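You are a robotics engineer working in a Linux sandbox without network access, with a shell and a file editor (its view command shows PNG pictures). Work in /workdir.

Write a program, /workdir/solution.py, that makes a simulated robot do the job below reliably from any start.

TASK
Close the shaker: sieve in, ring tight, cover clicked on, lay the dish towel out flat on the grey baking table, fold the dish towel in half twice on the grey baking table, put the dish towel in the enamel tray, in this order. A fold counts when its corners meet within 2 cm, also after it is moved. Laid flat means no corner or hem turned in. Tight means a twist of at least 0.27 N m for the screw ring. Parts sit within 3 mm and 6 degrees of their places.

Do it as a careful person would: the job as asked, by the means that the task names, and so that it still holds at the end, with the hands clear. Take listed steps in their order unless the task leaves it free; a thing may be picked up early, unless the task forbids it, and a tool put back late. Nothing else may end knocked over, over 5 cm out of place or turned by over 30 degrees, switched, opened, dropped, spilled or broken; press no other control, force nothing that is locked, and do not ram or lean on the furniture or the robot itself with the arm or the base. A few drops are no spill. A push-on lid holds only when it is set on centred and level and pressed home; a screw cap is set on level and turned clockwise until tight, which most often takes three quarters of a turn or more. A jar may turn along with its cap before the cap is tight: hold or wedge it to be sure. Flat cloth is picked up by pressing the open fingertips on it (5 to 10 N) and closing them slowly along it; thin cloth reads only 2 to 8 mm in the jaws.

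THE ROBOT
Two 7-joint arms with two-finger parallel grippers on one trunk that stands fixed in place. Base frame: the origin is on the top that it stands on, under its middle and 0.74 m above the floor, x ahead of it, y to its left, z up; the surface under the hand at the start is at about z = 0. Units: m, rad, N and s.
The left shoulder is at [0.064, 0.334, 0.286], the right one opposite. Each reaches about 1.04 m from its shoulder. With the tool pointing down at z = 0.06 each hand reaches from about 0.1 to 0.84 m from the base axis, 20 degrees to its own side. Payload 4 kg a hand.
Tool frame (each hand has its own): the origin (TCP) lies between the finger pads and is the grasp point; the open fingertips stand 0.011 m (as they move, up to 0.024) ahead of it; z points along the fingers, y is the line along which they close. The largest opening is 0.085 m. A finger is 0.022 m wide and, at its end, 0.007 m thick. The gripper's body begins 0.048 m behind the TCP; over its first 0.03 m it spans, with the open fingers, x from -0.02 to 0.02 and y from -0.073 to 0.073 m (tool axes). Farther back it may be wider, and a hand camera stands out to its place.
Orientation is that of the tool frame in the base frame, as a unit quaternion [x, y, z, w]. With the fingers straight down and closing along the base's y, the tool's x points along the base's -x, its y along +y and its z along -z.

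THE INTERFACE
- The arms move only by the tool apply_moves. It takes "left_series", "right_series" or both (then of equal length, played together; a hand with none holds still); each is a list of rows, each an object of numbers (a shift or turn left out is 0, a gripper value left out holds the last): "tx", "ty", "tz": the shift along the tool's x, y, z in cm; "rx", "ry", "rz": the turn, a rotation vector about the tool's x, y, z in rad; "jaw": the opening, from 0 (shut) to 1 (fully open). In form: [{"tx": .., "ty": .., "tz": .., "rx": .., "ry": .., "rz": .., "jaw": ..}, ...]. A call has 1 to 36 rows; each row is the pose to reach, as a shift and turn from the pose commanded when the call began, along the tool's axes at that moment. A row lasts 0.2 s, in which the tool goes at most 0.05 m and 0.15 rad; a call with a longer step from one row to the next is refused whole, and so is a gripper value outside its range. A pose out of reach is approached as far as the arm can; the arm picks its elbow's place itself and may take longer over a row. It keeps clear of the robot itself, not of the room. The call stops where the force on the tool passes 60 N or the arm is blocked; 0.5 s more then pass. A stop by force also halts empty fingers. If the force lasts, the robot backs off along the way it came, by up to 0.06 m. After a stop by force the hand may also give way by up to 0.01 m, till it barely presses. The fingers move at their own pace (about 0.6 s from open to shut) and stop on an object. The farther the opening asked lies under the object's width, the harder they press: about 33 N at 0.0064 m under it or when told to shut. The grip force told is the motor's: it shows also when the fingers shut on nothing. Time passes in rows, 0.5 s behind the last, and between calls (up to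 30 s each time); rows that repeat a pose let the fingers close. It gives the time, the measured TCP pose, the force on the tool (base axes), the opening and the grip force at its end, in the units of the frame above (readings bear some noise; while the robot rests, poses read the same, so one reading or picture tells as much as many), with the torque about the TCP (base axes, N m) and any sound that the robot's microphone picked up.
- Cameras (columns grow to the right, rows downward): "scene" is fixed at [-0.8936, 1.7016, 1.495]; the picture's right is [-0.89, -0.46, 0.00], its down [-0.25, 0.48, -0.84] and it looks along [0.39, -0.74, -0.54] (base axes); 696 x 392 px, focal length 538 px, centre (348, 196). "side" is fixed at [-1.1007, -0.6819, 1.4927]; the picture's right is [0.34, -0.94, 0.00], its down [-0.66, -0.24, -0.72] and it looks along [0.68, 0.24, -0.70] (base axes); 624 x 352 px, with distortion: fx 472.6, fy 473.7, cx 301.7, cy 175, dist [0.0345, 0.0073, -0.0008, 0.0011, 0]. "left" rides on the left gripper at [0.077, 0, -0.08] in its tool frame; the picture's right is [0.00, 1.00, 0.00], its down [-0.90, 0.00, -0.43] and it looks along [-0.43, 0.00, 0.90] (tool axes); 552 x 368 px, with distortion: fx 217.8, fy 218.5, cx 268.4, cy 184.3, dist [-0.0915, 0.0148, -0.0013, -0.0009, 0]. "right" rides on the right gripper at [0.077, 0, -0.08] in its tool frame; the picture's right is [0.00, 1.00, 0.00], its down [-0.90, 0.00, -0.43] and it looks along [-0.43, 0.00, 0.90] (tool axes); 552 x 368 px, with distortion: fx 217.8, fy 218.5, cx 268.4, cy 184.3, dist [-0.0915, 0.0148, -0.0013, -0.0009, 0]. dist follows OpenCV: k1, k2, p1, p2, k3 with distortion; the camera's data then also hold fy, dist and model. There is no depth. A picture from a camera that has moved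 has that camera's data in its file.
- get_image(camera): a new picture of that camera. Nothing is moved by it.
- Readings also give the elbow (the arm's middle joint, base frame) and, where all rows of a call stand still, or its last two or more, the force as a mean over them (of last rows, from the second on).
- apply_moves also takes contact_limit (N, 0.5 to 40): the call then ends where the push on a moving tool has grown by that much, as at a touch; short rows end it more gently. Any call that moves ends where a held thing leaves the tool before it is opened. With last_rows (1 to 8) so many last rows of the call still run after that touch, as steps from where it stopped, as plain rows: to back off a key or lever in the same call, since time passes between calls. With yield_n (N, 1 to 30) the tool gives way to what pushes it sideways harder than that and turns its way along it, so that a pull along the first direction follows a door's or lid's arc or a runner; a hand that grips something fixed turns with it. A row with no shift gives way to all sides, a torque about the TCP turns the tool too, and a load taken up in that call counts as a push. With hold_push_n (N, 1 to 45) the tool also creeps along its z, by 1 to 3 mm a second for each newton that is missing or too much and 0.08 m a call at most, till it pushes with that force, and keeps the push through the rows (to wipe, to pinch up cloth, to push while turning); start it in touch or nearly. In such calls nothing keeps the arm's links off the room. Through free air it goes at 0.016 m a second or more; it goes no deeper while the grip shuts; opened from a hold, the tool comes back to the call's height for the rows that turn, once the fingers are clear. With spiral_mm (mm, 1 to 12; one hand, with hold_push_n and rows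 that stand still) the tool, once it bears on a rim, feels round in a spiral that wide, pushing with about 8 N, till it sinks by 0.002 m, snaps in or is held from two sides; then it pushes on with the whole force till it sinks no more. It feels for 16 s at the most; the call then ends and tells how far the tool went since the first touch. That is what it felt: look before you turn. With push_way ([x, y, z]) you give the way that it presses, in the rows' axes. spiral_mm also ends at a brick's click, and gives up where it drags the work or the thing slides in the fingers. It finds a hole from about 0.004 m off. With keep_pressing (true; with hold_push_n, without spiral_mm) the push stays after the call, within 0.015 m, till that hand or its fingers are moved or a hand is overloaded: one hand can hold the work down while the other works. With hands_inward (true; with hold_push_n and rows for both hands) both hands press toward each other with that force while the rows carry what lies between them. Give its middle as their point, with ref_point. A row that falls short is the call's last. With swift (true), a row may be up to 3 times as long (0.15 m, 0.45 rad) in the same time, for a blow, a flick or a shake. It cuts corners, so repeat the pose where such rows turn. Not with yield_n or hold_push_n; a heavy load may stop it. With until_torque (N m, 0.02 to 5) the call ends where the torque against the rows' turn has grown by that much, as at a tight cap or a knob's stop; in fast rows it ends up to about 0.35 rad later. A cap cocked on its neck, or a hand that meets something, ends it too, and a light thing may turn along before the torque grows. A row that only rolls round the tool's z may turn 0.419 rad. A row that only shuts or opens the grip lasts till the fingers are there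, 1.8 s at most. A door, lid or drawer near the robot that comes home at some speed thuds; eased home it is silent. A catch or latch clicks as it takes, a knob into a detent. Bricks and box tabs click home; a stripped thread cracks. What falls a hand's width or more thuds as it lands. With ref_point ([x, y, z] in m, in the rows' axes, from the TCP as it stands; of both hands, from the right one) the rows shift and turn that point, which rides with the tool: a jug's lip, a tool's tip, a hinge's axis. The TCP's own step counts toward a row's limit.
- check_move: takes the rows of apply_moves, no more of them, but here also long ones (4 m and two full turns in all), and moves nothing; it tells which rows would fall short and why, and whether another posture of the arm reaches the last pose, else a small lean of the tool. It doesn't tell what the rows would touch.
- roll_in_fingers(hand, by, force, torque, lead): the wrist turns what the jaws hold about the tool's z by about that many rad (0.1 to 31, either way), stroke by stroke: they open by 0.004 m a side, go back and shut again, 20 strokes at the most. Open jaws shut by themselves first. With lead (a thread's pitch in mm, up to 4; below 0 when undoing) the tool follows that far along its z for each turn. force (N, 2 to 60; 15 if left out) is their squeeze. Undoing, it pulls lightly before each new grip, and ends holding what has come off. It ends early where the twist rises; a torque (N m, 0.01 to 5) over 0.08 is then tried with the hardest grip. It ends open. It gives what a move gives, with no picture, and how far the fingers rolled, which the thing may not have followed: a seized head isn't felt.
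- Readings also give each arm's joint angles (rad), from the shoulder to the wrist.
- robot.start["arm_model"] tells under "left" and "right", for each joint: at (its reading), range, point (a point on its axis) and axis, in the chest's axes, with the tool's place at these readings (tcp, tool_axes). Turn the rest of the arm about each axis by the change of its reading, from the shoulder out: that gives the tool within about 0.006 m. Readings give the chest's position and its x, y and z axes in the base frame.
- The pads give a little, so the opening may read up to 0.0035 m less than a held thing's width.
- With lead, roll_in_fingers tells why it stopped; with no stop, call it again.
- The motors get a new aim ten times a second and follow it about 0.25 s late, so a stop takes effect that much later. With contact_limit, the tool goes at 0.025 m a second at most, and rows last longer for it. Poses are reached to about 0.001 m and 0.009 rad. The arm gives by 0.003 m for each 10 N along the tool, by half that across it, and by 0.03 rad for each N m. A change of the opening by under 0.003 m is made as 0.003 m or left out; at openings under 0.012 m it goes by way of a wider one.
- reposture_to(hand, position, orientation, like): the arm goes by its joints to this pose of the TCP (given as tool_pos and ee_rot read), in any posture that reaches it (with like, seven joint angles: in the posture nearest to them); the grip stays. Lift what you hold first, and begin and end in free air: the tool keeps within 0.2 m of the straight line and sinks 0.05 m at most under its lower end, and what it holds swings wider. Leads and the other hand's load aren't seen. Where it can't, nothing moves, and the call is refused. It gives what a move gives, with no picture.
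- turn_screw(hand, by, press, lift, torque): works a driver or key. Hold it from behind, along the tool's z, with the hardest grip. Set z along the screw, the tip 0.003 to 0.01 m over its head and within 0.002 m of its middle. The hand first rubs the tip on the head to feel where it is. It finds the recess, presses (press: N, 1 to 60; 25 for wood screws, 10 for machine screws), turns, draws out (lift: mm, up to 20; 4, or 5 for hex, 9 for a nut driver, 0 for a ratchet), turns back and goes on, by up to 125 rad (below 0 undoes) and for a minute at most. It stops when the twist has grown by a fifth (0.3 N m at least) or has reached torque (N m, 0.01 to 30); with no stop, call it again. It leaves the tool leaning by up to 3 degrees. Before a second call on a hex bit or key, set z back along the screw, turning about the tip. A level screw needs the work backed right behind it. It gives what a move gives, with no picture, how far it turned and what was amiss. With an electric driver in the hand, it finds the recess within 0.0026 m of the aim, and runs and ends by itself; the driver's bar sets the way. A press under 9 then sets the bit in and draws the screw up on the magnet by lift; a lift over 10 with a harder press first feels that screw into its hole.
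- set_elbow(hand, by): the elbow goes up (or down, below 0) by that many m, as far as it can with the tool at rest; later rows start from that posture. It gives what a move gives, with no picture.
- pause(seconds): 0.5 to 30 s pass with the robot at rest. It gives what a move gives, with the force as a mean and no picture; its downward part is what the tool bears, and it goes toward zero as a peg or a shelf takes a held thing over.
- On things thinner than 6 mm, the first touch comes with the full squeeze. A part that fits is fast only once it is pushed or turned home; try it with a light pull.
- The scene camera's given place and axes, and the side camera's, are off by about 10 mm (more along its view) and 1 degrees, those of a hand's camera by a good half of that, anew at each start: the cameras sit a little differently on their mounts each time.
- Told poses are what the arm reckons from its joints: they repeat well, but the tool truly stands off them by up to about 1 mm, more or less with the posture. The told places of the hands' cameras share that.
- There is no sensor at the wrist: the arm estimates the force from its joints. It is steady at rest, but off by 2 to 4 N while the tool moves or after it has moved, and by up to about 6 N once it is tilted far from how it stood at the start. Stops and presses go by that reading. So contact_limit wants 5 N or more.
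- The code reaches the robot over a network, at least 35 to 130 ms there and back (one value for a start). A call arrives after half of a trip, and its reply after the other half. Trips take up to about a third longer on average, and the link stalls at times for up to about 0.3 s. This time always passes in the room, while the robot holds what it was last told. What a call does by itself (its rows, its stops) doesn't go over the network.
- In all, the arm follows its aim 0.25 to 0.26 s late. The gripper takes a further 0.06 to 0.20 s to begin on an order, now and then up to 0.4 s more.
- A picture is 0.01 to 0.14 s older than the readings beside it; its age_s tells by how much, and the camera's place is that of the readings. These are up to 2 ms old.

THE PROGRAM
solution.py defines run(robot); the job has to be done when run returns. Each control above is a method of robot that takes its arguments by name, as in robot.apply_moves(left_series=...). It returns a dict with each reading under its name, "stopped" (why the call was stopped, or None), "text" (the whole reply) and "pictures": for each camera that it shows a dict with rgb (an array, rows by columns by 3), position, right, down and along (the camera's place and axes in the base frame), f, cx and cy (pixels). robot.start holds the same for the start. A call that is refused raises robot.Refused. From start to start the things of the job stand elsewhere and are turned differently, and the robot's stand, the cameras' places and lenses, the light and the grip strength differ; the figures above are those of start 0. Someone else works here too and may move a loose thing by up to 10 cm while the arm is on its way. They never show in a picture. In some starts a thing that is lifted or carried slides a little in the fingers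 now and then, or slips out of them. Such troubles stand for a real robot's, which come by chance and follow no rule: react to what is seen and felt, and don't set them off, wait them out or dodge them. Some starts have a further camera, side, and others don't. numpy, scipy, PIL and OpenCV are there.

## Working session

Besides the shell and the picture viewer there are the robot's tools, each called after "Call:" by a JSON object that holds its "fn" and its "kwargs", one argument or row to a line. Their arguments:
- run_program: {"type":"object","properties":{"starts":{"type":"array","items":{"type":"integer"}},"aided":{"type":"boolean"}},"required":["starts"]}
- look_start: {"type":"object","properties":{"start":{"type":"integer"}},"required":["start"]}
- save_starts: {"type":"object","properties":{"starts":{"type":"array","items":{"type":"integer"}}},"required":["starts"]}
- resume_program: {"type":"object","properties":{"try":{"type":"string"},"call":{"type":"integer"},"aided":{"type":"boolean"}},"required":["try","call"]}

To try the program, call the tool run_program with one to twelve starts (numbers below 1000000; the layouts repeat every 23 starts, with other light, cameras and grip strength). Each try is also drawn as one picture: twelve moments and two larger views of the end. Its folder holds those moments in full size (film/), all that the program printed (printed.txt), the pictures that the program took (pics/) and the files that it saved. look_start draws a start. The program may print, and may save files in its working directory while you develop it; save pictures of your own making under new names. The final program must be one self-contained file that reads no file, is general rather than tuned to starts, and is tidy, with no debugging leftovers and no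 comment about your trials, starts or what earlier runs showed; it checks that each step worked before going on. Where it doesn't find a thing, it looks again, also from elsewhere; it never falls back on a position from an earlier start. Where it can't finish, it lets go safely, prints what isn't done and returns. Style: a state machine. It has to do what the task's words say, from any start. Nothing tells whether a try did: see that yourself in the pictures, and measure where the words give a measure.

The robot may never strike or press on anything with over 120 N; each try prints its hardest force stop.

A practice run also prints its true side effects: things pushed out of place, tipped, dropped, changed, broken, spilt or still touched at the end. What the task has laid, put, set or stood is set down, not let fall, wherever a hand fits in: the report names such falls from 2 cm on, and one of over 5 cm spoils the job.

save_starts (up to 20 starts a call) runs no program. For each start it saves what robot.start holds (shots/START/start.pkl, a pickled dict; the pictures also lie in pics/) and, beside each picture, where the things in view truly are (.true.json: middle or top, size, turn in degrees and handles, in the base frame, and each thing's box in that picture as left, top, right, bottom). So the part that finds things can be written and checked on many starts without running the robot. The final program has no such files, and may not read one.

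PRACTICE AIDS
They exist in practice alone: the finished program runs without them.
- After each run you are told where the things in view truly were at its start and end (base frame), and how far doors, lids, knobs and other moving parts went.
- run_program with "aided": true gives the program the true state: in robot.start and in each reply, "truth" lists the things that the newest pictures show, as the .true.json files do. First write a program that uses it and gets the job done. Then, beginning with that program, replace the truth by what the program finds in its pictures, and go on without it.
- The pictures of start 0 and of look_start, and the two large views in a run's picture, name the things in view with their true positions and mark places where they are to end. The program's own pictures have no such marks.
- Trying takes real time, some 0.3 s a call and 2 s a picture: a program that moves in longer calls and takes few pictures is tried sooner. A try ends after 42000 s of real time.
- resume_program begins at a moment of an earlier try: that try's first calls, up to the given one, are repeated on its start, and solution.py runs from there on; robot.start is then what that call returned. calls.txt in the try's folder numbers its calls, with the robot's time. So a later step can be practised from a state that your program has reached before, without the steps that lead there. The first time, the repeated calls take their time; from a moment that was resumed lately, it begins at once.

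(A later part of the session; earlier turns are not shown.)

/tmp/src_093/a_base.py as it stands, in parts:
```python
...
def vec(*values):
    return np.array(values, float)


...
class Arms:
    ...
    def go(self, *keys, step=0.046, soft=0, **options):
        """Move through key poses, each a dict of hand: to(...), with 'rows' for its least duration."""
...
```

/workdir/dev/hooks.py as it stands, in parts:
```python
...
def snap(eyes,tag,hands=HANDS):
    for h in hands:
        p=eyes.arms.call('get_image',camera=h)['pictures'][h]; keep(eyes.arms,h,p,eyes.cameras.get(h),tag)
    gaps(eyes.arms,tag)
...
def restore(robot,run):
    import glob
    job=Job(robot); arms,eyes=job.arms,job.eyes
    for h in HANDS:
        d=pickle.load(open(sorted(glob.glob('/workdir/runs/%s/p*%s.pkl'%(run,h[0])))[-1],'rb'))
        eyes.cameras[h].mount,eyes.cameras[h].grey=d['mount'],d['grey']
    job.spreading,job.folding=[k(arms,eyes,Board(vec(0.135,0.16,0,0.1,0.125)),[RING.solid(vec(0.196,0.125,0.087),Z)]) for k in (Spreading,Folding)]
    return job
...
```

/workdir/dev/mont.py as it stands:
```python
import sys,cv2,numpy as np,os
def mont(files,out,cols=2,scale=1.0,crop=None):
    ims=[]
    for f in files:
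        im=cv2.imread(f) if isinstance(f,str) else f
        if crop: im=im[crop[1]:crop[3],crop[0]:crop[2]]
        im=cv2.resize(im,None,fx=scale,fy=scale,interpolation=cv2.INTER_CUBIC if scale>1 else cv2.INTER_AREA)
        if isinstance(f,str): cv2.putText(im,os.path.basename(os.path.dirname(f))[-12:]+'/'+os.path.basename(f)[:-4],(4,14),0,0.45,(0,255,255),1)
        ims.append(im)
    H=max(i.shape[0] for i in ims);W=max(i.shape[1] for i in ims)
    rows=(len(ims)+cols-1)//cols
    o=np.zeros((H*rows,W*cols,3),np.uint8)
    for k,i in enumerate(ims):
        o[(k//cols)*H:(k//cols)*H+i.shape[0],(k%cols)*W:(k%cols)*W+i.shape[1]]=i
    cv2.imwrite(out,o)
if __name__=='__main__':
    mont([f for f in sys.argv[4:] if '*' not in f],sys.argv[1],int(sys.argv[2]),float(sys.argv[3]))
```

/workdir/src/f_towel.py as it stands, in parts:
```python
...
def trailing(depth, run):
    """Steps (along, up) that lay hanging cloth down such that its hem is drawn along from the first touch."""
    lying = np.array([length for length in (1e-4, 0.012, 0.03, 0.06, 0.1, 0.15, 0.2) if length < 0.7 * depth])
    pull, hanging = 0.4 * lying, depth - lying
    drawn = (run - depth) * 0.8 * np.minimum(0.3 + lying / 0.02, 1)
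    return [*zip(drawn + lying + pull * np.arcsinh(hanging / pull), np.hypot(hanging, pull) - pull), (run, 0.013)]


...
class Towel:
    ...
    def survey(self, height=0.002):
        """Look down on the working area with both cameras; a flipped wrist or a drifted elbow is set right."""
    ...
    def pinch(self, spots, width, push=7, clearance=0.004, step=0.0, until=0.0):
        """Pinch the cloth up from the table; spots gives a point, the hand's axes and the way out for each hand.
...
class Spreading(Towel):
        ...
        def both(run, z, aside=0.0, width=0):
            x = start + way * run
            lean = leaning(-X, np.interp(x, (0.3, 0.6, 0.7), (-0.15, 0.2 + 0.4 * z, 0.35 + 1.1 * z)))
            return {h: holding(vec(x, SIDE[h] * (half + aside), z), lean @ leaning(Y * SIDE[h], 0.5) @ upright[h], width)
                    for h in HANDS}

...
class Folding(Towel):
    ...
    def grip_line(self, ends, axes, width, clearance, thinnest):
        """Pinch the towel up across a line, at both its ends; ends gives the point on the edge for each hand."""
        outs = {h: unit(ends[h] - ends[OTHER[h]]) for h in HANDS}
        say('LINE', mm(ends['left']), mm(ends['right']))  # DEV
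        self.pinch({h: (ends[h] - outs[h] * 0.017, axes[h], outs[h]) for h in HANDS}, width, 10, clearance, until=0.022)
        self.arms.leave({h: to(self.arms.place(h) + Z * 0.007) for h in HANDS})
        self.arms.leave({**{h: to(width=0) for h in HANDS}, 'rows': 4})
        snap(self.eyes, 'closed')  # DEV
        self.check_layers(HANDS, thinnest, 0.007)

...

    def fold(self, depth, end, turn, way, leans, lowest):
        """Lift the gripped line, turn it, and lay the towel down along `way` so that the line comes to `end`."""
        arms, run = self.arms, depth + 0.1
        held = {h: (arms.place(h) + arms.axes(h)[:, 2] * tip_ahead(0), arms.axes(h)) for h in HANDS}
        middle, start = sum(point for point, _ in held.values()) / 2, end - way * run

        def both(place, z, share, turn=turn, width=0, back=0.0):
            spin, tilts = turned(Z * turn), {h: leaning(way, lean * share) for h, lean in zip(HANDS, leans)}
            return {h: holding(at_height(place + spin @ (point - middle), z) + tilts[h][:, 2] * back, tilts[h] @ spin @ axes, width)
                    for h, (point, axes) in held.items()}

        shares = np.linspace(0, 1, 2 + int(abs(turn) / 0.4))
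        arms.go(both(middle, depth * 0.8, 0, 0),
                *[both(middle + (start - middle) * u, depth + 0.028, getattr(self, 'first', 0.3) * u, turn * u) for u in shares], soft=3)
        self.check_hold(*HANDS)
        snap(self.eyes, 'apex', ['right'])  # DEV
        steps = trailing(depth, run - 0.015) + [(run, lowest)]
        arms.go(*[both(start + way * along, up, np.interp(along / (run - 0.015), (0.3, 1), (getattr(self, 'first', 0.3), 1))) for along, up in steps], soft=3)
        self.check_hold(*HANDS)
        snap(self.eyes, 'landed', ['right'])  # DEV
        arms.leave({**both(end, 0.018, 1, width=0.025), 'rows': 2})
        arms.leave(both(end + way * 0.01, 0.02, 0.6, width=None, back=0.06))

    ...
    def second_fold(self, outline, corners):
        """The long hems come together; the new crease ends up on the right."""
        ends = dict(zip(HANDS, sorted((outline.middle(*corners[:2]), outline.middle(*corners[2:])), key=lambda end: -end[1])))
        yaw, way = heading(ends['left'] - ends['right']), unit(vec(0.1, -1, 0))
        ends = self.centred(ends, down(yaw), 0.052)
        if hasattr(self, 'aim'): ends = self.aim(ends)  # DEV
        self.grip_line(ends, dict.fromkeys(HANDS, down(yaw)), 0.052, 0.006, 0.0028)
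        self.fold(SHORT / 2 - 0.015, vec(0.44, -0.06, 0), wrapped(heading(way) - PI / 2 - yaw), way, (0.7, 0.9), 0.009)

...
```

```bash
cd /workdir; cat src/e_sight.py
```

```text
# ---------------------------------------------------------------- seeing the towel and the tray

LONG, SHORT = 0.49, 0.337       # the towel's sides
CHECK = 0.035                   # from one of its stripes to the next
Tip = collections.namedtuple('Tip', 'place out angle')
Corner = collections.namedtuple('Corner', 'crease height lack')


def disc(radius):
    return cv2.getStructuringElement(cv2.MORPH_ELLIPSE, (2 * radius + 1,) * 2)


def skew(corners):
    """How far a four-sided shape leans: the shift of its second end, toward the robot, against the first."""
    sides = np.roll(corners, -1, axis=0) - corners
    return (sides[0] - sides[2]) @ unit(sides[1] - sides[3]) / 2


def dye(view):
    """How much of the towel's red each pixel shows; wood and enamel, which are yellow too, show none."""
    return view.redness - np.maximum(view.yellowness, 0) * 0.8


class Plan:
    """Views joined into a map of a level plane, with a pixel to the millimetre (rows along x, columns along y)."""

    def __init__(self, views, centre, reach, solids=(), height=0.002):
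        self.origin = vec(centre[0] - reach[0], centre[1] - reach[1], height)
        cells = np.moveaxis(np.mgrid[:int(2000 * reach[0]), :int(2000 * reach[1])], 0, -1)
        points = self.world(cells)
        self.dye, self.level, self.yellow, best = (np.zeros(cells.shape[:2], np.float32) for _ in range(4))
        for view in views:
            coarse = view.project(self.world(np.moveaxis(np.mgrid[1.5:len(cells):4, 1.5:cells.shape[1]:4], 0, -1)))
            pixels = cv2.resize(coarse.astype(np.float32), None, fx=4, fy=4)[:len(cells), :cells.shape[1]]
            pixels = np.pad(pixels, [(0, n - m) for n, m in zip(cells.shape, pixels.shape)], 'edge')
            sharpness = (sample(view.clear(solids, 4), pixels) > 0.99) * (view.place[2] - height) / norm(points - view.place) ** 3
            better = sharpness > best
            for target, image in ((self.dye, dye(view)), (self.level, view.level), (self.yellow, view.yellowness)):
                target[better] = sample(image, pixels)[better]
            best = np.maximum(best, sharpness)
        self.seen = best > 0

    def world(self, cells):
        return self.origin + np.concatenate([cells * 0.001, np.zeros(np.shape(cells)[:-1] + (1,))], axis=-1)

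    def at(self, image, points):
        return sample(image.astype(np.float32), (points - self.origin)[..., 1::-1] * 1000)

    def grain(self, points, way):
        """How well the checks round these points run along and across a direction, from -1 to 1."""
        smooth = cv2.GaussianBlur(self.dye, (0, 0), 1.5)
        slope = (cv2.Sobel(smooth, -1, 0, 1) + 1j * cv2.Sobel(smooth, -1, 1, 0)) * np.exp(-1j * heading(way))
        power = np.abs(slope) ** 2 * cv2.erode(self.seen.astype(np.uint8), disc(5))
        fit, misfit = (self.at(cv2.blur(power * wave(4 * np.angle(slope)), (36, 36)), points) for wave in (np.cos, np.sin))
        return fit / (np.hypot(fit, misfit) + 1e-3)

    def section(self, place, across, inside):
        """Across a strip of the towel that begins at a place: the offsets of its middle and of the nearest pale stripe."""
        offsets, depths = np.arange(-0.2, 0.2, 0.0005), np.arange(0.008, 0.05, 0.001)
        points = place + offsets[:, None, None] * across + depths[:, None] * inside
        seen = self.at(self.seen, points)
        profile = (self.at(self.dye, points) * seen).sum(axis=1) / np.maximum(seen.sum(axis=1), 1)
        dyed, bell = offsets[profile > 0.12], np.cos(np.clip(offsets / CHECK, -1, 1) * PI / 2) ** 2
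        if not len(dyed) or abs(np.ptp(dyed) - SHORT) > 0.03:
            raise Failed("the towel's width is not in view")
        say('WIDTH', mm(dyed[[0, -1]]))  # DEV
        return (dyed[0] + dyed[-1]) / 2, np.angle(-(profile * bell) @ np.exp(2j * PI * offsets / CHECK)) * CHECK / (2 * PI)

    def towel(self):
        """The cells that the towel covers: its checks, with the pale stripes between them closed."""
        dyed = self.dye > np.maximum(0.1, 0.45 * cv2.dilate(self.dye, disc(3)))
        dyed = cv2.morphologyEx(dyed.astype(np.uint8), cv2.MORPH_OPEN, np.ones((3, 3)))
        dyed &= cv2.dilate((self.dye > 0.45).astype(np.uint8), disc(16))
        patches = blobs(cv2.morphologyEx(dyed, cv2.MORPH_CLOSE, disc(9)), 6000)
        if not patches:
            raise Failed('the towel is not in view')
        return patches[0]


class Outline:
    """The edge of the towel on a plan, as points in order round it."""

    def __init__(self, plan):
        self.plan, self.mask = plan, plan.towel()
        cells = max(cv2.findContours(self.mask.astype(np.uint8), cv2.RETR_EXTERNAL, cv2.CHAIN_APPROX_NONE)[0], key=len)
        self.area, cells = cv2.contourArea(cells) * 1e-6, cells[:, 0, ::-1]
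        self.points = plan.world(cells) * [1, 1, 0]
        self.true = cv2.erode(plan.seen.astype(np.uint8), disc(4), borderValue=0)[tuple(cells.T)] > 0
        self.centre = plan.world(np.argwhere(self.mask).mean(axis=0)) * [1, 1, 0]

    def line(self, start, end):
        """The straight piece of edge near a stretch: a point on it, and its direction."""
        along = unit(end - start)
        offsets = self.points[self.true] - start
        near = (0 < offsets @ along) & (offsets @ along < norm(end - start)) & (np.abs(offsets @ np.cross(Z, along)) < 0.02)
        if near.sum() < 25:
            raise Failed("the towel's edge is not in view")
        dx, dy, x, y = cv2.fitLine((offsets[near, :2] * 1000).astype(np.float32), cv2.DIST_L1, 0, 0.01, 0.01).ravel()
        return start + vec(x, y, 0) / 1000, vec(dx, dy, 0) * np.sign(vec(dx, dy, 0) @ along)

    def corner(self, tip, first, second, stretch):
        """Where the edges that leave a tip in about these directions meet, as judged from a stretch of them."""
        for _ in range(2):
            (p, first), (q, second) = (self.line(tip + way * stretch[0], tip + way * stretch[1]) for way in (first, second))
            if abs(first @ second) > 0.9:
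                raise Failed('the towel has no corner there')
            tip = p + first * np.linalg.solve(np.c_[first[:2], -second[:2]], (q - p)[:2])[0]
        return tip

    def tips(self):
        """Where the outline comes to a point: the place, the way it points and its angle."""
        ring, found = gaussian_filter1d(self.points, 3, axis=0, mode='wrap'), []
        back, ahead = (unit(np.roll(ring, shift, axis=0) - ring) for shift in (26, -26))
        angles, out = np.arccos(np.clip((back * ahead).sum(axis=1), -1, 1)), -unit(back + ahead)
        convex = self.plan.at(self.mask, ring - out * 0.01) > self.plan.at(self.mask, ring + out * 0.01)
        angles[~convex | ~minimum_filter1d(self.true, 21, mode='wrap')] = PI
        for i in np.flatnonzero((angles == minimum_filter1d(angles, 51, mode='wrap')) & (angles < 2.5)):
            found.append(Tip(self.points[i], out[i], angles[i]))
        return found

    def long_hem(self, usable=bool):
        """The two tips that are likeliest to be the ends of an uncovered long hem; None if there are none."""
        found = []
        for first, second in itertools.combinations(filter(usable, self.tips()), 2):
            way, length = second.place - first.place, norm(second.place - first.place)
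            if LONG - 0.075 < length < LONG + 0.025:
                line, inside = first.place + np.linspace(0.08, 0.92, 16)[:, None] * way, unit(np.cross(Z, way))
                inside *= np.sign(inside @ (self.centre - first.place))
                straight = self.plan.grain(line + inside * 0.028, way).mean()
                bare = 1 - self.plan.at(self.mask, line - inside * 0.02).mean()
                blunt = sum(max(0, tip.angle - 1.75) for tip in (first, second))
                found.append((straight + 0.5 * bare - blunt - 6 * abs(length - LONG), first, second))
                say('hem', first.place, second.place, 'len %.3f straight %.2f bare %.2f blunt %.2f -> %.2f' % (length, straight, bare, blunt, found[-1][0]))  # DEV
        score, *ends = max(found, key=lambda hem: hem[0], default=[0])
        return ends if score > 0.25 else None

    def corners(self, stretch):
        """The corners of a four-sided towel, anticlockwise, beginning with a long side that runs toward +y or +x."""
        centre, size, angle = cv2.minAreaRect((self.points[:, :2] * 1000).astype(np.float32))
        along = turned(Z * (math.radians(angle) + PI / 2 * (size[1] > size[0])))[:, 0]
        along *= np.sign(along @ (0.5, 1, 0))
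        across = np.cross(Z, along)
        return np.array([self.corner((vec(*centre, 0) + along * a * max(size) / 2 + across * b * min(size) / 2) / 1000,
                                     -along * a, -across * b, stretch) for a, b in ((-1, -1), (1, -1), (1, 1), (-1, 1))])

    def bluntness(self, corners):
        return np.array([norm(self.points - corner).min() for corner in corners])

    def nose(self, corner, out):
        """How far the edge reaches out beyond a corner, and how broad the cloth is just short of there."""
        offsets = self.points[self.true & (norm(self.points - corner) < 0.09)] - corner
        if not len(offsets):
            raise Failed("the towel's corner is not in view")
        reach = (offsets @ out).max()
        return reach, np.ptp(offsets[offsets @ out > reach - 0.004] @ np.cross(Z, out))

    def rectangle(self, long, short, slack, stretch=(0.022, 0.11)):
        """The corners, if the towel is a straight-sided rectangle of this size within the slack; else None."""
        try:
            corners = self.corners(stretch)
        except Failed:
            return None
        sides = np.roll(corners, -1, axis=0) - corners
        points = self.points[self.true & (norm(self.points[:, None] - corners).min(axis=1) > 0.05)]
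        bulge = np.abs(np.einsum('psk,sk->ps', points[:, None] - corners, unit(np.cross(Z, sides)))).min(axis=1).max()
        say('RECT', mm(corners[:, :2]), 'sides', mm(norm(sides)), 'bulge', mm(bulge), 'skew', mm(skew(corners)), 'blunt', mm(self.bluntness(corners)))  # DEV
        return corners if max(*np.abs(norm(sides) - (long, short) * 2), bulge, abs(skew(corners)) / 2) < slack else None

    def middle(self, start, end):
        """The point of the edge halfway between two corners."""
        halfway = (start + end) / 2
        point, along = self.line(halfway - unit(end - start) * 0.07, halfway + unit(end - start) * 0.07)
        return point + along * ((halfway - point) @ along)


class Tray:
    """The enamel tray, found as a rectangle of its size that is creamier than the table."""

    HALF, RIM = vec(0.155, 0.125), 0.028

    def __init__(self, views):
        plan, cell = Plan(views, (0.2, -0.62), (0.264, 0.3), height=self.RIM), 3
        cream = np.clip((cv2.blur(plan.yellow, (5, 5)) - np.percentile(plan.yellow[plan.seen], 40)) / 0.025 - 1, -1, 1)
        votes = (cream * (plan.seen & ~cv2.dilate((plan.dye > 0.15).astype(np.uint8), disc(12)).astype(bool)))[::cell, ::cell]
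        grid, fits = np.moveaxis(np.mgrid[-80:81, -80:81], 0, -1) * cell * 0.001, []
        for yaw in np.radians(np.arange(-90, 90, 2)):
            beyond = (np.abs(grid @ turned(Z * yaw)[:2, :2]) - self.HALF).max(axis=-1)
            band = (np.clip(-beyond / 0.002, -1, 1) * (np.abs(beyond) < 0.03)).astype(np.float32)
            score = cv2.filter2D(votes, -1, band, borderType=cv2.BORDER_CONSTANT) / np.abs(band).sum()
            fits.append((score.max(), yaw, np.array(np.unravel_index(score.argmax(), score.shape))))
        score, yaw, place = max(fits, key=lambda fit: fit[0])
        self.centre, self.axes = plan.world(place * cell) * [1, 1, 0], turned(Z * yaw)
        say('TRAY', self.centre, round(math.degrees(yaw)), float(score))  # DEV
        if score < 0.45:
            raise Failed('the tray is not in view')

    def beyond(self, points):
        """How far points lie outside the rim (below 0: inside)."""
        return (np.abs((points - self.centre) @ self.axes)[..., :2] - self.HALF).max(axis=-1)


def red_patch(view, solids=()):
    """Where the towel lies as one view shows it, as points of the table; None if it does not show."""
    red = cv2.morphologyEx(((dye(view) > 0.45) * view.clear(solids)).astype(np.uint8), cv2.MORPH_OPEN, np.ones((2, 2)))
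    for patch in blobs(cv2.morphologyEx(red, cv2.MORPH_CLOSE, disc(6)), 300)[:2]:
        points = view.on_plane(pixels_of(patch), 0.02) * [1, 1, 0]
        x, y, _ = np.median(points, axis=0)
        if -0.07 < x < WALL_X and WALL_Y < y < 0.47:
            return points
    return None
```

```bash
cd /workdir/runs; for r in 088 091 092 093 094 095; do echo == $r; grep -E "^(GAPS|CORNER)" $r*/log.txt | cut -c1-150 | tail -n 22; done; cat ../dev/t.py
```

```text
== 088
GAPS survey (688 -239 1) (671 234 22) (338 245 1) (359 -235 12) 01:473 32:480 03:329 12:333 02:597 13:563 0.99
CORNER left [681, 244] reach [1, -10] breadth [6, 28] height 14 true ('c1', 'd', 14, 'z', 22)
CORNER right [684, -242] reach [-4, -4] breadth [9, 8] height 0 true ('c0', 'd', 0, 'z', 1)
CORNER left [681, 244] reach [-7, -5] breadth [2, 11] height -3 true ('c1', 'd', 2, 'z', 8)
CORNER left [336, 239] reach [2, 2] breadth [10, 11] height 0 true ('c2', 'd', -3, 'z', 1)
CORNER right [352, -241] reach [0, -7] breadth [11, 28] height 7 true ('c3', 'd', 9, 'z', 12)
CORNER right [352, -241] reach [-1, 0] breadth [11, 10] height -1 true ('c3', 'd', -1, 'z', 1)
GAPS survey (688 -239 1) (677 245 8) (338 245 1) (352 -243 1) 01:484 32:488 03:336 12:339 02:597 13:586 0.99
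GAPS survey (691 -241 1) (686 246 8) (346 247 1) (352 -245 1) 01:487 32:492 03:339 12:340 02:597 13:593 0.99
GAPS shut (698 -222 1) (691 226 8) (350 229 1) (356 -221 1) 01:448 32:450 03:342 12:341 02:569 13:558 0.92
GAPS apex (622 -214 28) (615 -178 31) (277 -195 31) (289 -220 35) 01:36 32:28 03:333 12:338 02:345 13:328 0.06
GAPS landed (624 -101 5) (622 -100 1) (278 -97 1) (285 -98 3) 01:4 32:7 03:339 12:344 02:346 13:337 0.51
GAPS survey (624 -102 5) (622 -100 1) (278 -97 1) (285 -98 3) 01:4 32:7 03:339 12:344 02:346 13:337 0.52
GAPS shut (594 -99 5) (591 -99 1) (309 -100 1) (320 -102 3) 01:5 32:11 03:274 12:282 02:285 13:271 0.41
GAPS apex (529 217 44) (526 197 42) (525 192 5) (538 178 48) 01:20 32:47 03:40 12:37 02:46 13:23 0.06
GAPS landed (540 91 7) (538 93 2) (527 125 2) (552 78 1) 01:5 32:53 03:18 12:33 02:36 13:20 0.27
GAPS survey (540 91 7) (538 93 2) (527 125 3) (552 78 1) 01:5 32:53 03:18 12:33 02:36 13:20 0.28
== 091
GAPS survey (624 -102 5) (622 -100 1) (278 -97 1) (285 -98 3) 01:4 32:7 03:339 12:344 02:346 13:337 0.52
GAPS shut (600 -100 4) (598 -99 1) (304 -98 1) (314 -100 3) 01:3 32:10 03:286 12:294 02:296 13:284 0.43
GAPS closed (589 -103 5) (588 -101 1) (289 -85 1) (299 -88 3) 01:4 32:10 03:290 12:299 02:300 13:289 0.42
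GAPS apex (531 230 46) (528 199 42) (512 200 6) (520 185 28) 01:31 32:27 03:49 12:39 02:53 13:21 0.07
GAPS landed (544 93 7) (540 95 1) (515 123 1) (527 98 1) 01:7 32:27 03:18 12:37 02:42 13:13 0.27
== 092
GAPS survey (624 -102 5) (622 -100 1) (278 -97 1) (285 -98 3) 01:4 32:7 03:339 12:344 02:346 13:337 0.52
GAPS shut (610 -102 4) (608 -100 1) (295 -98 1) (301 -99 3) 01:4 32:6 03:309 12:313 02:315 13:307 0.46
GAPS closed (607 -102 5) (605 -101 1) (298 -100 1) (306 -101 3) 01:4 32:8 03:301 12:307 02:309 13:299 0.46
GAPS apex (533 231 29) (532 211 27) (537 210 23) (534 186 32) 01:20 32:25 03:45 12:6 02:22 13:25 0.06
GAPS landed (541 109 6) (541 112 2) (543 110 1) (546 95 1) 01:5 32:15 03:15 12:3 02:5 13:17 0.26
== 093
GAPS survey (541 109 6) (541 112 2) (543 110 1) (546 96 1) 01:5 32:14 03:14 12:3 02:5 13:16 0.27
GAPS shut (523 98 6) (527 105 2) (528 104 1) (532 89 1) 01:8 32:15 03:13 12:1 02:9 13:16 0.25
GAPS tow (473 -123 7) (473 -114 2) (475 -114 1) (486 -125 1) 01:10 32:15 03:14 12:2 02:10 13:17 0.25
GAPS tow (428 -350 7) (431 -342 2) (433 -343 1) (439 -357 1) 01:9 32:15 03:14 12:2 02:10 13:17 0.23
GAPS tow (377 -442 6) (380 -434 2) (381 -436 1) (382 -451 1) 01:9 32:15 03:11 12:2 02:8 13:17 0.22
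GAPS towed (276 -523 11) (280 -513 6) (283 -516 5) (281 -532 5) 01:11 32:16 03:11 12:4 02:11 13:19 0.26
GAPS survey (277 -523 11) (280 -513 6) (284 -516 5) (281 -532 5) 01:11 32:16 03:11 12:5 02:11 13:19 0.26
== 094
GAPS survey (624 -102 5) (622 -100 1) (278 -97 1) (285 -98 3) 01:4 32:7 03:339 12:344 02:346 13:337 0.52
GAPS shut (611 -101 4) (608 -100 1) (297 -99 1) (304 -100 3) 01:4 32:7 03:307 12:311 02:314 13:304 0.46
GAPS closed (608 -101 5) (606 -100 1) (300 -100 1) (311 -103 3) 01:4 32:11 03:297 12:306 02:308 13:295 0.46
GAPS apex (537 233 40) (535 203 36) (540 201 24) (534 185 39) 01:30 32:22 03:48 12:13 02:35 13:18 0.07
GAPS landed (543 106 5) (543 110 2) (544 109 1) (531 77 1) 01:5 32:34 03:31 12:1 02:5 13:35 0.26
GAPS survey (543 106 5) (542 111 2) (544 110 1) (531 78 1) 01:5 32:34 03:30 12:2 02:5 13:34 0.26
== 095
GAPS survey (624 -102 5) (622 -100 1) (278 -97 1) (285 -98 3) 01:4 32:7 03:339 12:344 02:346 13:337 0.52
GAPS shut (611 -101 4) (608 -100 1) (295 -98 1) (301 -99 3) 01:4 32:6 03:310 12:313 02:316 13:307 0.46
GAPS closed (607 -101 5) (605 -100 1) (299 -101 1) (313 -104 3) 01:4 32:14 03:294 12:306 02:308 13:292 0.46
GAPS apex (539 242 52) (536 210 43) (538 211 26) (531 190 35) 01:33 32:23 03:55 12:17 02:40 13:22 0.08
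GAPS landed (545 100 7) (544 107 1) (541 113 1) (527 84 1) 01:9 32:32 03:24 12:6 02:14 13:28 0.26
GAPS survey (545 101 7) (544 107 1) (541 113 1) (527 84 1) 01:8 32:32 03:25 12:6 02:13 13:28 0.27
def run(robot):
    job=restore(robot,'068_start4')
    n=int(os.getcwd().split('/')[-1][:3])
    job.folding.first = {94:1.0,95:1.4}[n]
    job.until=720; job.stop=('find tray','spread','untangle','inspect')
    job.visits['second fold']=7
    job.run('inspect half')
    job.folding.survey(0.008)
```

```bash
cd /workdir; cp -r src /tmp/src_095; python3 - <<'E'
import re
p='src/f_towel.py'; s=open(p).read()
s=s.replace("drawn = (run - depth) * 0.8 * np.minimum(0.3 + lying / 0.02, 1)","drawn = (run - depth) * 0.9 * np.minimum(0.12 + lying / 0.028, 1)")
s=s.replace("def fold(self, depth, end, turn, way, leans, lowest):","def fold(self, depth, end, turn, way, leans, lowest):")
s=s.replace("arms, run = self.arms, depth + 0.1\n","arms, run = self.arms, depth + 0.13\n")
s=s.replace("vec(0.44, -0.06, 0), wrapped","vec(0.44, -0.09, 0), wrapped")
open(p,'w').write(s)
E
cat > dev/t.py <<'E'
def run(robot):
    job=restore(robot,'068_start4')
    n=int(os.getcwd().split('/')[-1][:3])
    job.folding.first = {96:1.0,97:0.0}[n]
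    job.until=720; job.stop=('find tray','spread','untangle','inspect')
    job.visits['second fold']=7
    job.run('inspect half')
    job.folding.survey(0.008)
E
python3 dev/build.py dev/t.py
```

```text
(no output)
```

Call:
{"fn": "resume_program", "kwargs": {
  "try": "088_start4",
  "call": 317,
  "aided": true
}}

```text
start 4: the program ran to its end; ended at 599 s after 25 calls; force stops 0; side effects: none; picture: runs/096_start4/film.png
truly, at the start (base frame, m): sieve top middle [0.263, 0.23, 0.018], turned -85.0 degrees; screw ring middle [0.047, 0.229, 0.02], turned -90.0 degrees; dust cover middle [0.08, 0.115, 0.019], turned -90.0 degrees; dish towel middle [0.194, -0.237, 0.025], its own corners [[0.267, -0.345, 0.001], [0.157, -0.23, 0.001], [0.082, -0.209, 0.013], [0.257, -0.311, 0.041]], 16% lying open; grey baking table top [0.33, -0.23, 0.0], turned 90.0 degrees; towel tray top [0.133, -0.55, 0.004], turned -100.0 degrees; enamel tray middle [0.133, -0.55, 0.014], turned -100.0 degrees
truly, at the end (base frame, m): screw ring middle [0.15, 0.126, 0.094], turned 96.0 degrees; dust cover middle [0.15, 0.126, 0.109], turned -70.0 degrees; dish towel middle [0.434, -0.019, 0.004], its own corners [[0.538, 0.077, 0.006], [0.538, 0.081, 0.001], [0.54, 0.078, 0.001], [0.533, 0.045, 0.001]], 26% lying open; grey baking table top [0.33, -0.23, 0.0], turned 90.0 degrees; towel tray top [0.133, -0.55, 0.004], turned -100.0 degrees; shaker can middle [0.15, 0.126, 0.055], turned -52.0 degrees; small drying board middle [0.135, 0.16, 0.006], turned -90.0 degrees
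truly, parts that move: pink mailer back wall turns from 90 (shut) to 0 (open) degrees: -0 at the start, -0 to -0 on the way, -0 at the end; pink mailer left outer wall turns from 90 (shut) to 0 (open) degrees: 0 at the start, 0 to 0 on the way, 0 at the end; pink mailer lid turns from 90 (shut) to 0 (open) degrees: -0 at the start, -0 to -0 on the way, -0 at the end; pink mailer left inner wall turns from 90 (shut) to 0 (open) degrees: 0 at the start, 0 to 0 on the way, 0 at the end; pink mailer left front ear turns from 90 (shut) to 0 (open) degrees: -0 at the start, -0 to -0 on the way, -0 at the end; pink mailer front wall turns from 90 (shut) to 0 (open) degrees: 0 at the start, 0 to 0 on the way, 0 at the end; pink mailer right lid wing turns from 90 (shut) to 0 (open) degrees: 0 at the start, 0 to 0 on the way, 0 at the end
```

Call:
{"fn": "resume_program", "kwargs": {
  "try": "088_start4",
  "call": 317,
  "aided": true
}}

```text
start 4: the program ran to its end; ended at 602 s after 26 calls; force stops 0; side effects: none; picture: runs/097_start4/film.png
truly, at the start (base frame, m): sieve top middle [0.263, 0.23, 0.018], turned -85.0 degrees; screw ring middle [0.047, 0.229, 0.02], turned -90.0 degrees; dust cover middle [0.08, 0.115, 0.019], turned -90.0 degrees; dish towel middle [0.194, -0.237, 0.025], its own corners [[0.267, -0.345, 0.001], [0.157, -0.23, 0.001], [0.082, -0.209, 0.013], [0.257, -0.311, 0.041]], 16% lying open; grey baking table top [0.33, -0.23, 0.0], turned 90.0 degrees; towel tray top [0.133, -0.55, 0.004], turned -100.0 degrees; enamel tray middle [0.133, -0.55, 0.014], turned -100.0 degrees
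truly, at the end (base frame, m): screw ring middle [0.15, 0.126, 0.094], turned 96.0 degrees; dust cover middle [0.15, 0.126, 0.109], turned -70.0 degrees; dish towel middle [0.434, -0.014, 0.004], its own corners [[0.54, 0.08, 0.007], [0.541, 0.083, 0.003], [0.542, 0.083, 0.001], [0.547, 0.063, 0.001]], 26% lying open; grey baking table top [0.33, -0.23, 0.0], turned 90.0 degrees; towel tray top [0.133, -0.55, 0.004], turned -100.0 degrees; shaker can middle [0.15, 0.126, 0.055], turned -52.0 degrees; small drying board middle [0.135, 0.16, 0.006], turned -90.0 degrees
truly, parts that move: pink mailer back wall turns from 90 (shut) to 0 (open) degrees: -0 at the start, -0 to -0 on the way, -0 at the end; pink mailer left outer wall turns from 90 (shut) to 0 (open) degrees: 0 at the start, 0 to 0 on the way, 0 at the end; pink mailer lid turns from 90 (shut) to 0 (open) degrees: -0 at the start, -0 to -0 on the way, -0 at the end; pink mailer left inner wall turns from 90 (shut) to 0 (open) degrees: 0 at the start, 0 to 0 on the way, 0 at the end; pink mailer left front ear turns from 90 (shut) to 0 (open) degrees: -0 at the start, -0 to -0 on the way, -0 at the end; pink mailer front wall turns from 90 (shut) to 0 (open) degrees: 0 at the start, 0 to 0 on the way, 0 at the end
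```

```bash
cd /workdir/runs; for r in 096 097; do echo == $r; grep -E "^(GAPS|FAILED|RECT)" $r*/log.txt | cut -c1-170 | tail -n 9; done
```

```text
== 096
GAPS survey (624 -102 5) (622 -100 1) (278 -97 1) (285 -98 3) 01:4 32:7 03:339 12:344 02:346 13:337 0.52
RECT [[278, -97], [619, -102], [622, 138], [283, 143]] sides [341, 240, 339, 240] bulge 5 skew 1 blunt [3, 4, 1, 2]
GAPS shut (611 -102 4) (608 -100 1) (295 -99 1) (302 -100 3) 01:4 32:7 03:309 12:313 02:316 13:306 0.46
GAPS closed (606 -102 5) (604 -101 1) (299 -101 1) (308 -103 4) 01:4 32:9 03:298 12:305 02:307 13:296 0.46
GAPS apex (522 236 30) (524 212 25) (530 210 21) (530 191 35) 01:24 32:23 03:45 12:7 02:28 13:24 0.08
GAPS landed (538 77 6) (538 80 1) (540 78 1) (533 45 1) 01:5 32:33 03:32 12:2 02:5 13:35 0.26
GAPS survey (538 77 6) (538 81 1) (540 78 1) (533 45 1) 01:6 32:33 03:32 12:3 02:5 13:36 0.26
== 097
GAPS survey (624 -102 5) (622 -100 1) (278 -97 1) (285 -98 3) 01:4 32:7 03:339 12:344 02:346 13:337 0.52
RECT [[277, -97], [619, -102], [624, 138], [283, 143]] sides [342, 240, 341, 240] bulge 5 skew 3 blunt [4, 3, 0, 2]
GAPS shut (611 -101 4) (608 -99 1) (296 -100 1) (303 -101 3) 01:4 32:7 03:308 12:312 02:315 13:305 0.46
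GAPS closed (608 -101 5) (605 -100 1) (298 -101 1) (308 -103 4) 01:5 32:10 03:300 12:307 02:310 13:297 0.46
GAPS apex (529 231 27) (531 210 25) (534 209 22) (533 181 34) 01:21 32:30 03:50 12:4 02:23 13:30 0.06
GAPS landed (541 80 6) (541 82 3) (542 82 1) (547 63 1) 01:3 32:19 03:18 12:2 02:5 13:20 0.26
GAPS survey (540 80 7) (541 83 3) (542 83 1) (547 63 1) 01:5 32:20 03:19 12:2 02:7 13:20 0.26
```

```bash
cd /workdir/runs; ls 097_start4 | tr '\n' ' '; python3 ../dev/mont.py /workdir/v/m.png 2 1.5 097_start4/p*rclosed.png 097_start4/p*rapex.png 097_start4/p*rlanded.png 096_start4/p*rlanded.png; tail -n 30 097_start4/log.txt | cut -c1-220
```

```text
calls.txt film film.png log.txt p002l.pkl p002l.png p003map.png p003r.pkl p003r.png p006l.pkl p006l.png p007r.pkl p007r.png p011l.pkl p011lshut.png p012r.pkl p012rshut.png p016l.pkl p016lclosed.png p017r.pkl p017rclosed.png p019r.pkl p019rapex.png p021r.pkl p021rlanded.png p025l.pkl p025l.png p026map.png p026r.pkl p026r.png pics printed.txt solution.py RECT [[277, -97], [619, -102], [624, 138], [283, 143]] sides [342, 240, 341, 240] bulge 5 skew 3 blunt [4, 3, 0, 2]
STATE second fold call 3 t 567.5
4 apply t=571.7(9) l [0.472, 0.151, 0.279] F[0.0, 1.3, 0.6] w0.0520 g0
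5 apply t=575.3(8) l [0.4529, 0.1214, 0.0902] F[1.2, 0.6, 2.1] w0.0520 g0 r [0.4486, -0.0843, 0.0895] F[-1.1, 0.6, 0.2] w0.0525 g0
6 pic p006l
WIDTH [-168, 175]
7 pic p007r
WIDTH [-170, 172]
CENTRED [[453, 139, 0], [448, -101, 0]] [3.3, 5.0, 0.5, 0.2]
LINE [450, 139, 0] [449, -101, 0]
8 apply t=576.5(2) l [0.4493, 0.1222, 0.0854] F[0.2, 0.0, 1.0] w0.0520 g0 r [0.4494, -0.0842, 0.0851] F[-1.6, 0.1, 0.5] w0.0525 g0
9 apply t=578.2(10) l [0.451, 0.1222, 0.0258] F[0.3, -0.5, 0.9] w0.0520 g0 r [0.4492, -0.084, 0.0251] F[-1.1, 0.4, 1.0] w0.0525 g0
10 apply t=580.8(32) l [0.4509, 0.1204, 0.0259] F[-1.0, 0.0, 11.5] w0.0224 g1 r [0.4513, -0.083, 0.0262] F[-1.7, 0.9, 11.4] w0.0216 g1
GAPS shut (611 -101 4) (608 -99 1) (296 -100 1) (303 -101 3) 01:4 32:7 03:308 12:312 02:315 13:305 0.46
13 apply t=582.1(11) l [0.4498, 0.122, 0.0268] F[0.3, 0.5, -1.3] w0.0216 g0 r [0.45, -0.0842, 0.0278] F[-1.0, 0.7, 1.5] w0.0211 g0
    | stopped in row 1 (left hand): the held thing left the tool; the commanded pose is now the measured one
14 apply t=582.9(7) l [0.4503, 0.1208, 0.0327] F[0.3, 0.7, -1.3] w0.0216 g0 r [0.4511, -0.083, 0.0335] F[-1.7, 0.4, 1.0] w0.0211 g0
15 apply t=585.1(23) l [0.4502, 0.1208, 0.0327] F[0.4, 0.6, -1.2] w0.0032 g35 r [0.451, -0.0829, 0.0338] F[-2.1, 0.6, 2.2] w0.0035 g36
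GAPS closed (608 -101 5) (605 -100 1) (298 -101 1) (308 -103 4) 01:5 32:10 03:300 12:307 02:310 13:297 0.46
18 apply t=590.6(64) l [0.3108, 0.1788, 0.2055] F[0.1, 0.8, -0.6] w0.0032 g35 r [0.5118, 0.2042, 0.2042] F[-2.5, 0.4, 0.6] w0.0032 g35
GAPS apex (529 231 27) (531 210 25) (534 209 22) (533 181 34) 01:21 32:30 03:50 12:4 02:23 13:30 0.06
20 apply t=594.6(52) l [0.342, -0.1187, 0.0285] F[1.8, 0.5, 1.4] w0.0032 g35 r [0.5432, -0.0955, 0.0264] F[-2.5, 5.3, 2.1] w0.0032 g35
GAPS landed (541 80 6) (541 82 3) (542 82 1) (547 63 1) 01:3 32:19 03:18 12:2 02:5 13:20 0.26
22 apply t=595.7(13) l [0.3399, -0.1184, 0.0356] F[1.6, 0.2, -2.1] w0.0253 g0 r [0.5422, -0.0959, 0.0325] F[-3.4, 4.7, -0.1] w0.0253 g0
23 apply t=598.1(11) l [0.3431, -0.1461, 0.0961] F[1.4, 0.6, -0.3] w0.0253 g0 r [0.5466, -0.1298, 0.0922] F[-2.3, 1.7, -0.8] w0.0253 g0
STATE find tray call 23 t 598.1
24 apply t=601.7(8) l [0.4897, 0.1798, 0.28] F[0.3, 0.3, -0.5] w0.0848 g0 r [0.4903, -0.1793, 0.28] F[-0.8, -0.4, 0.2] w0.0851 g0
25 pic p025l
26 pic p026r
GAPS survey (540 80 7) (541 83 3) (542 83 1) (547 63 1) 01:5 32:20 03:19 12:2 02:7 13:20 0.26
```

View /workdir/v/m.png

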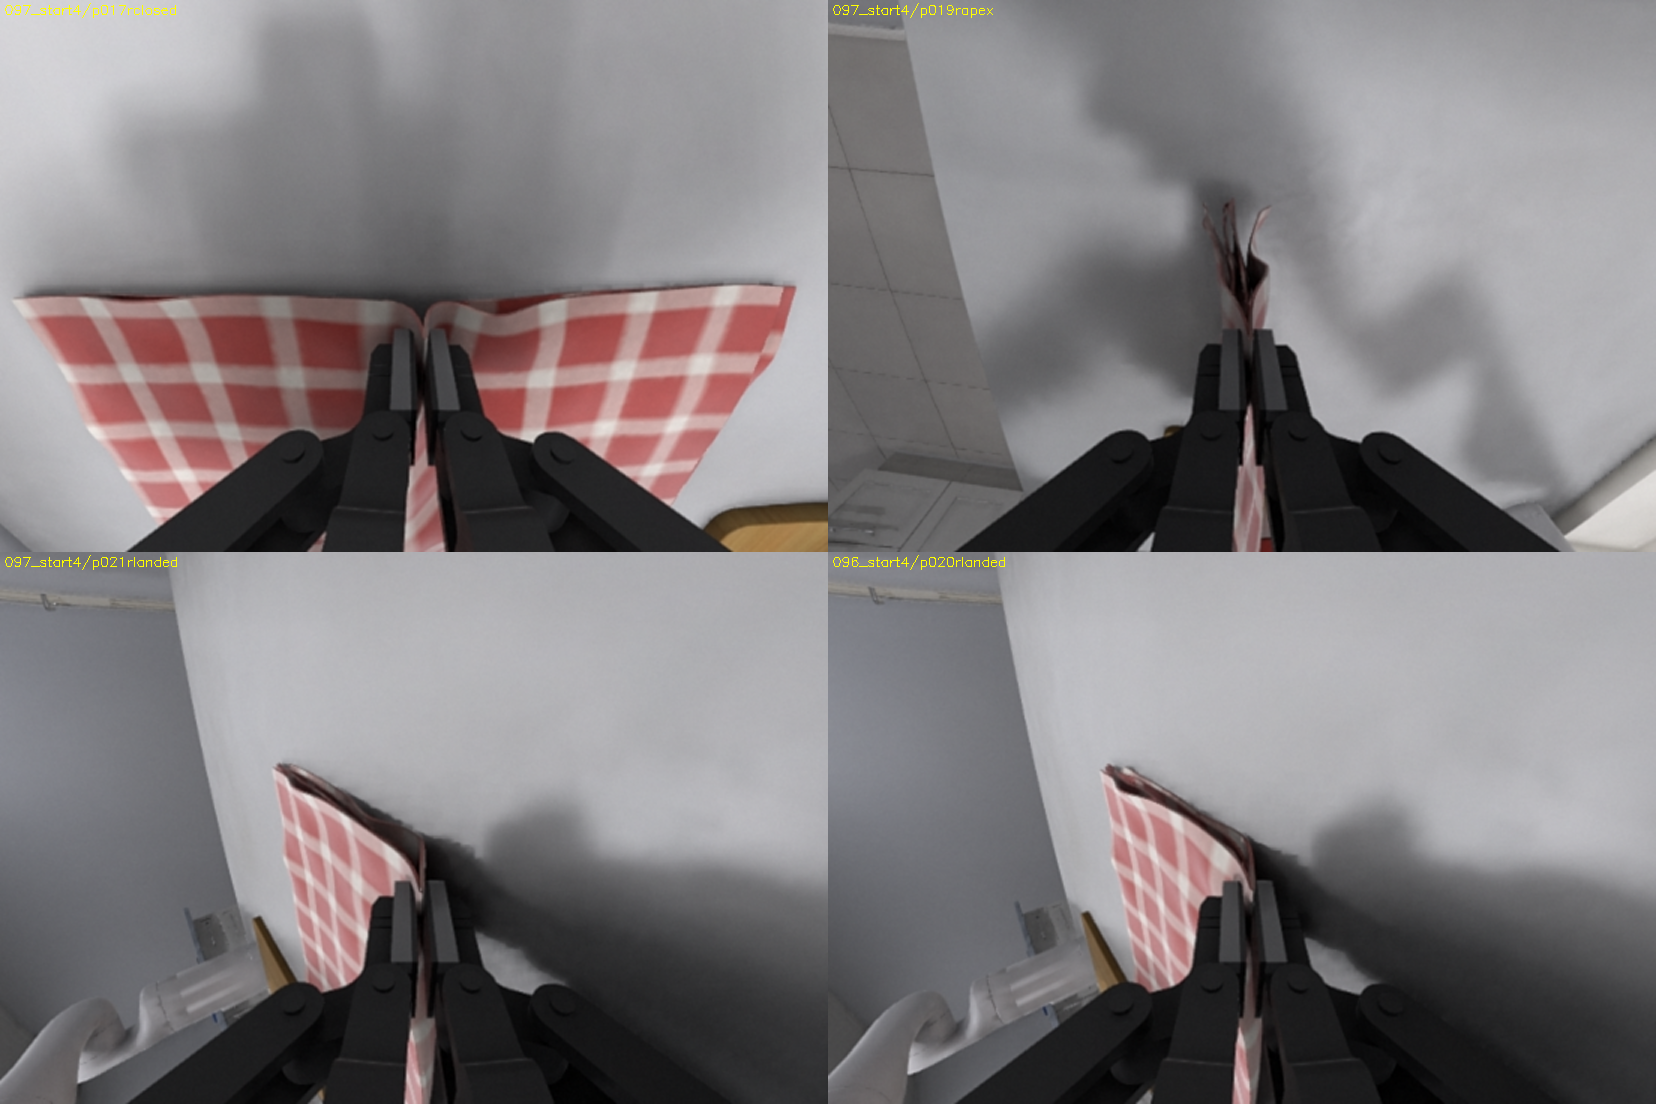

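```bash
cd /workdir; python3 - <<'E'
p='src/f_towel.py'; s=open(p).read()
s=s.replace("getattr(self, 'first', 0.3) * u","0.2 * u").replace("(getattr(self, 'first', 0.3), 1)","(0.2, 1)")
s=s.replace("""        arms.go(*[both(start + way * along, up, np.interp(along / (run - 0.015), (0.3, 1), (0.2, 1))) for along, up in steps], soft=3)
""","""        keys = [both(start + way * along, up, np.interp(along / (run - 0.015), (0.3, 1), (0.2, 1))) for along, up in steps]
        for k in (3, 1, 1) if hasattr(self, 'staged') else (): arms.go(*keys[:k], soft=3); keys = keys[k:]; snap(self.eyes, 'stage', ['right'])  # DEV
        arms.go(*keys, soft=3)
""")
s=s.replace("self.pinch({h: (ends[h] - outs[h] * 0.017,","self.pinch({h: (ends[h] - outs[h] * getattr(self, 'inset', {}).get(h, 0.017),")
open(p,'w').write(s)
E
cat > dev/t.py <<'E'
def run(robot):
    job=restore(robot,'068_start4')
    n=int(os.getcwd().split('/')[-1][:3])
    job.folding.staged=1
    job.folding.inset = {98:{'right':0.009},99:{'right':0.03}}[n]
    job.until=720; job.stop=('find tray','spread','untangle','inspect')
    job.visits['second fold']=7
    job.run('inspect half')
    job.folding.survey(0.008)
E
python3 dev/build.py dev/t.py
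```

```text
(no output)
```

Call:
{"fn": "resume_program", "kwargs": {
  "try": "088_start4",
  "call": 317,
  "aided": true
}}

```text
start 4: the program ran to its end; ended at 605 s after 32 calls; force stops 0; side effects: none; picture: runs/098_start4/film.png
truly, at the start (base frame, m): sieve top middle [0.263, 0.23, 0.018], turned -85.0 degrees; screw ring middle [0.047, 0.229, 0.02], turned -90.0 degrees; dust cover middle [0.08, 0.115, 0.019], turned -90.0 degrees; dish towel middle [0.194, -0.237, 0.025], its own corners [[0.267, -0.345, 0.001], [0.157, -0.23, 0.001], [0.082, -0.209, 0.013], [0.257, -0.311, 0.041]], 16% lying open; grey baking table top [0.33, -0.23, 0.0], turned 90.0 degrees; towel tray top [0.133, -0.55, 0.004], turned -100.0 degrees; enamel tray middle [0.133, -0.55, 0.014], turned -100.0 degrees
truly, at the end (base frame, m): screw ring middle [0.15, 0.126, 0.094], turned 96.0 degrees; dust cover middle [0.15, 0.126, 0.109], turned -70.0 degrees; dish towel middle [0.429, -0.014, 0.004], its own corners [[0.535, 0.08, 0.006], [0.533, 0.085, 0.001], [0.536, 0.083, 0.001], [0.541, 0.063, 0.001]], 27% lying open; grey baking table top [0.33, -0.23, 0.0], turned 90.0 degrees; towel tray top [0.133, -0.55, 0.004], turned -100.0 degrees; shaker can middle [0.15, 0.126, 0.055], turned -52.0 degrees; small drying board middle [0.135, 0.16, 0.006], turned -90.0 degrees
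truly, parts that move: pink mailer back wall turns from 90 (shut) to 0 (open) degrees: -0 at the start, -0 to -0 on the way, -0 at the end; pink mailer lid turns from 90 (shut) to 0 (open) degrees: -0 at the start, -0 to -0 on the way, -0 at the end; pink mailer left outer wall turns from 90 (shut) to 0 (open) degrees: 0 at the start, 0 to 0 on the way, 0 at the end; pink mailer left inner wall turns from 90 (shut) to 0 (open) degrees: 0 at the start, 0 to 0 on the way, 0 at the end; pink mailer left front ear turns from 90 (shut) to 0 (open) degrees: -0 at the start, -0 to -0 on the way, -0 at the end; pink mailer front wall turns from 90 (shut) to 0 (open) degrees: 0 at the start, 0 to 0 on the way, 0 at the end
```

Call:
{"fn": "resume_program", "kwargs": {
  "try": "088_start4",
  "call": 317,
  "aided": true
}}

```text
start 4: the program ran to its end; ended at 605 s after 33 calls; force stops 0; side effects: none; picture: runs/099_start4/film.png
truly, at the start (base frame, m): sieve top middle [0.263, 0.23, 0.018], turned -85.0 degrees; screw ring middle [0.047, 0.229, 0.02], turned -90.0 degrees; dust cover middle [0.08, 0.115, 0.019], turned -90.0 degrees; dish towel middle [0.194, -0.237, 0.025], its own corners [[0.267, -0.345, 0.001], [0.157, -0.23, 0.001], [0.082, -0.209, 0.013], [0.257, -0.311, 0.041]], 16% lying open; grey baking table top [0.33, -0.23, 0.0], turned 90.0 degrees; towel tray top [0.133, -0.55, 0.004], turned -100.0 degrees; enamel tray middle [0.133, -0.55, 0.014], turned -100.0 degrees
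truly, at the end (base frame, m): screw ring middle [0.15, 0.126, 0.094], turned 96.0 degrees; dust cover middle [0.15, 0.126, 0.109], turned -70.0 degrees; dish towel middle [0.44, -0.012, 0.004], its own corners [[0.546, 0.082, 0.007], [0.546, 0.085, 0.002], [0.548, 0.083, 0.001], [0.551, 0.069, 0.001]], 27% lying open; grey baking table top [0.33, -0.23, 0.0], turned 90.0 degrees; towel tray top [0.133, -0.55, 0.004], turned -100.0 degrees; shaker can middle [0.15, 0.126, 0.055], turned -52.0 degrees; small drying board middle [0.135, 0.16, 0.006], turned -90.0 degrees
truly, parts that move: pink mailer left outer wall turns from 90 (shut) to 0 (open) degrees: 0 at the start, 0 to 0 on the way, 0 at the end; pink mailer back wall turns from 90 (shut) to 0 (open) degrees: -0 at the start, -0 to -0 on the way, -0 at the end; pink mailer lid turns from 90 (shut) to 0 (open) degrees: -0 at the start, -0 to -0 on the way, -0 at the end; pink mailer left inner wall turns from 90 (shut) to 0 (open) degrees: 0 at the start, 0 to 0 on the way, 0 at the end; pink mailer left front ear turns from 90 (shut) to 0 (open) degrees: -0 at the start, -0 to -0 on the way, -0 at the end; pink mailer front wall turns from 90 (shut) to 0 (open) degrees: 0 at the start, 0 to 0 on the way, 0 at the end; pink mailer right lid wing turns from 90 (shut) to 0 (open) degrees: 0 at the start, 0 to 0 on the way, 0 at the end
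```

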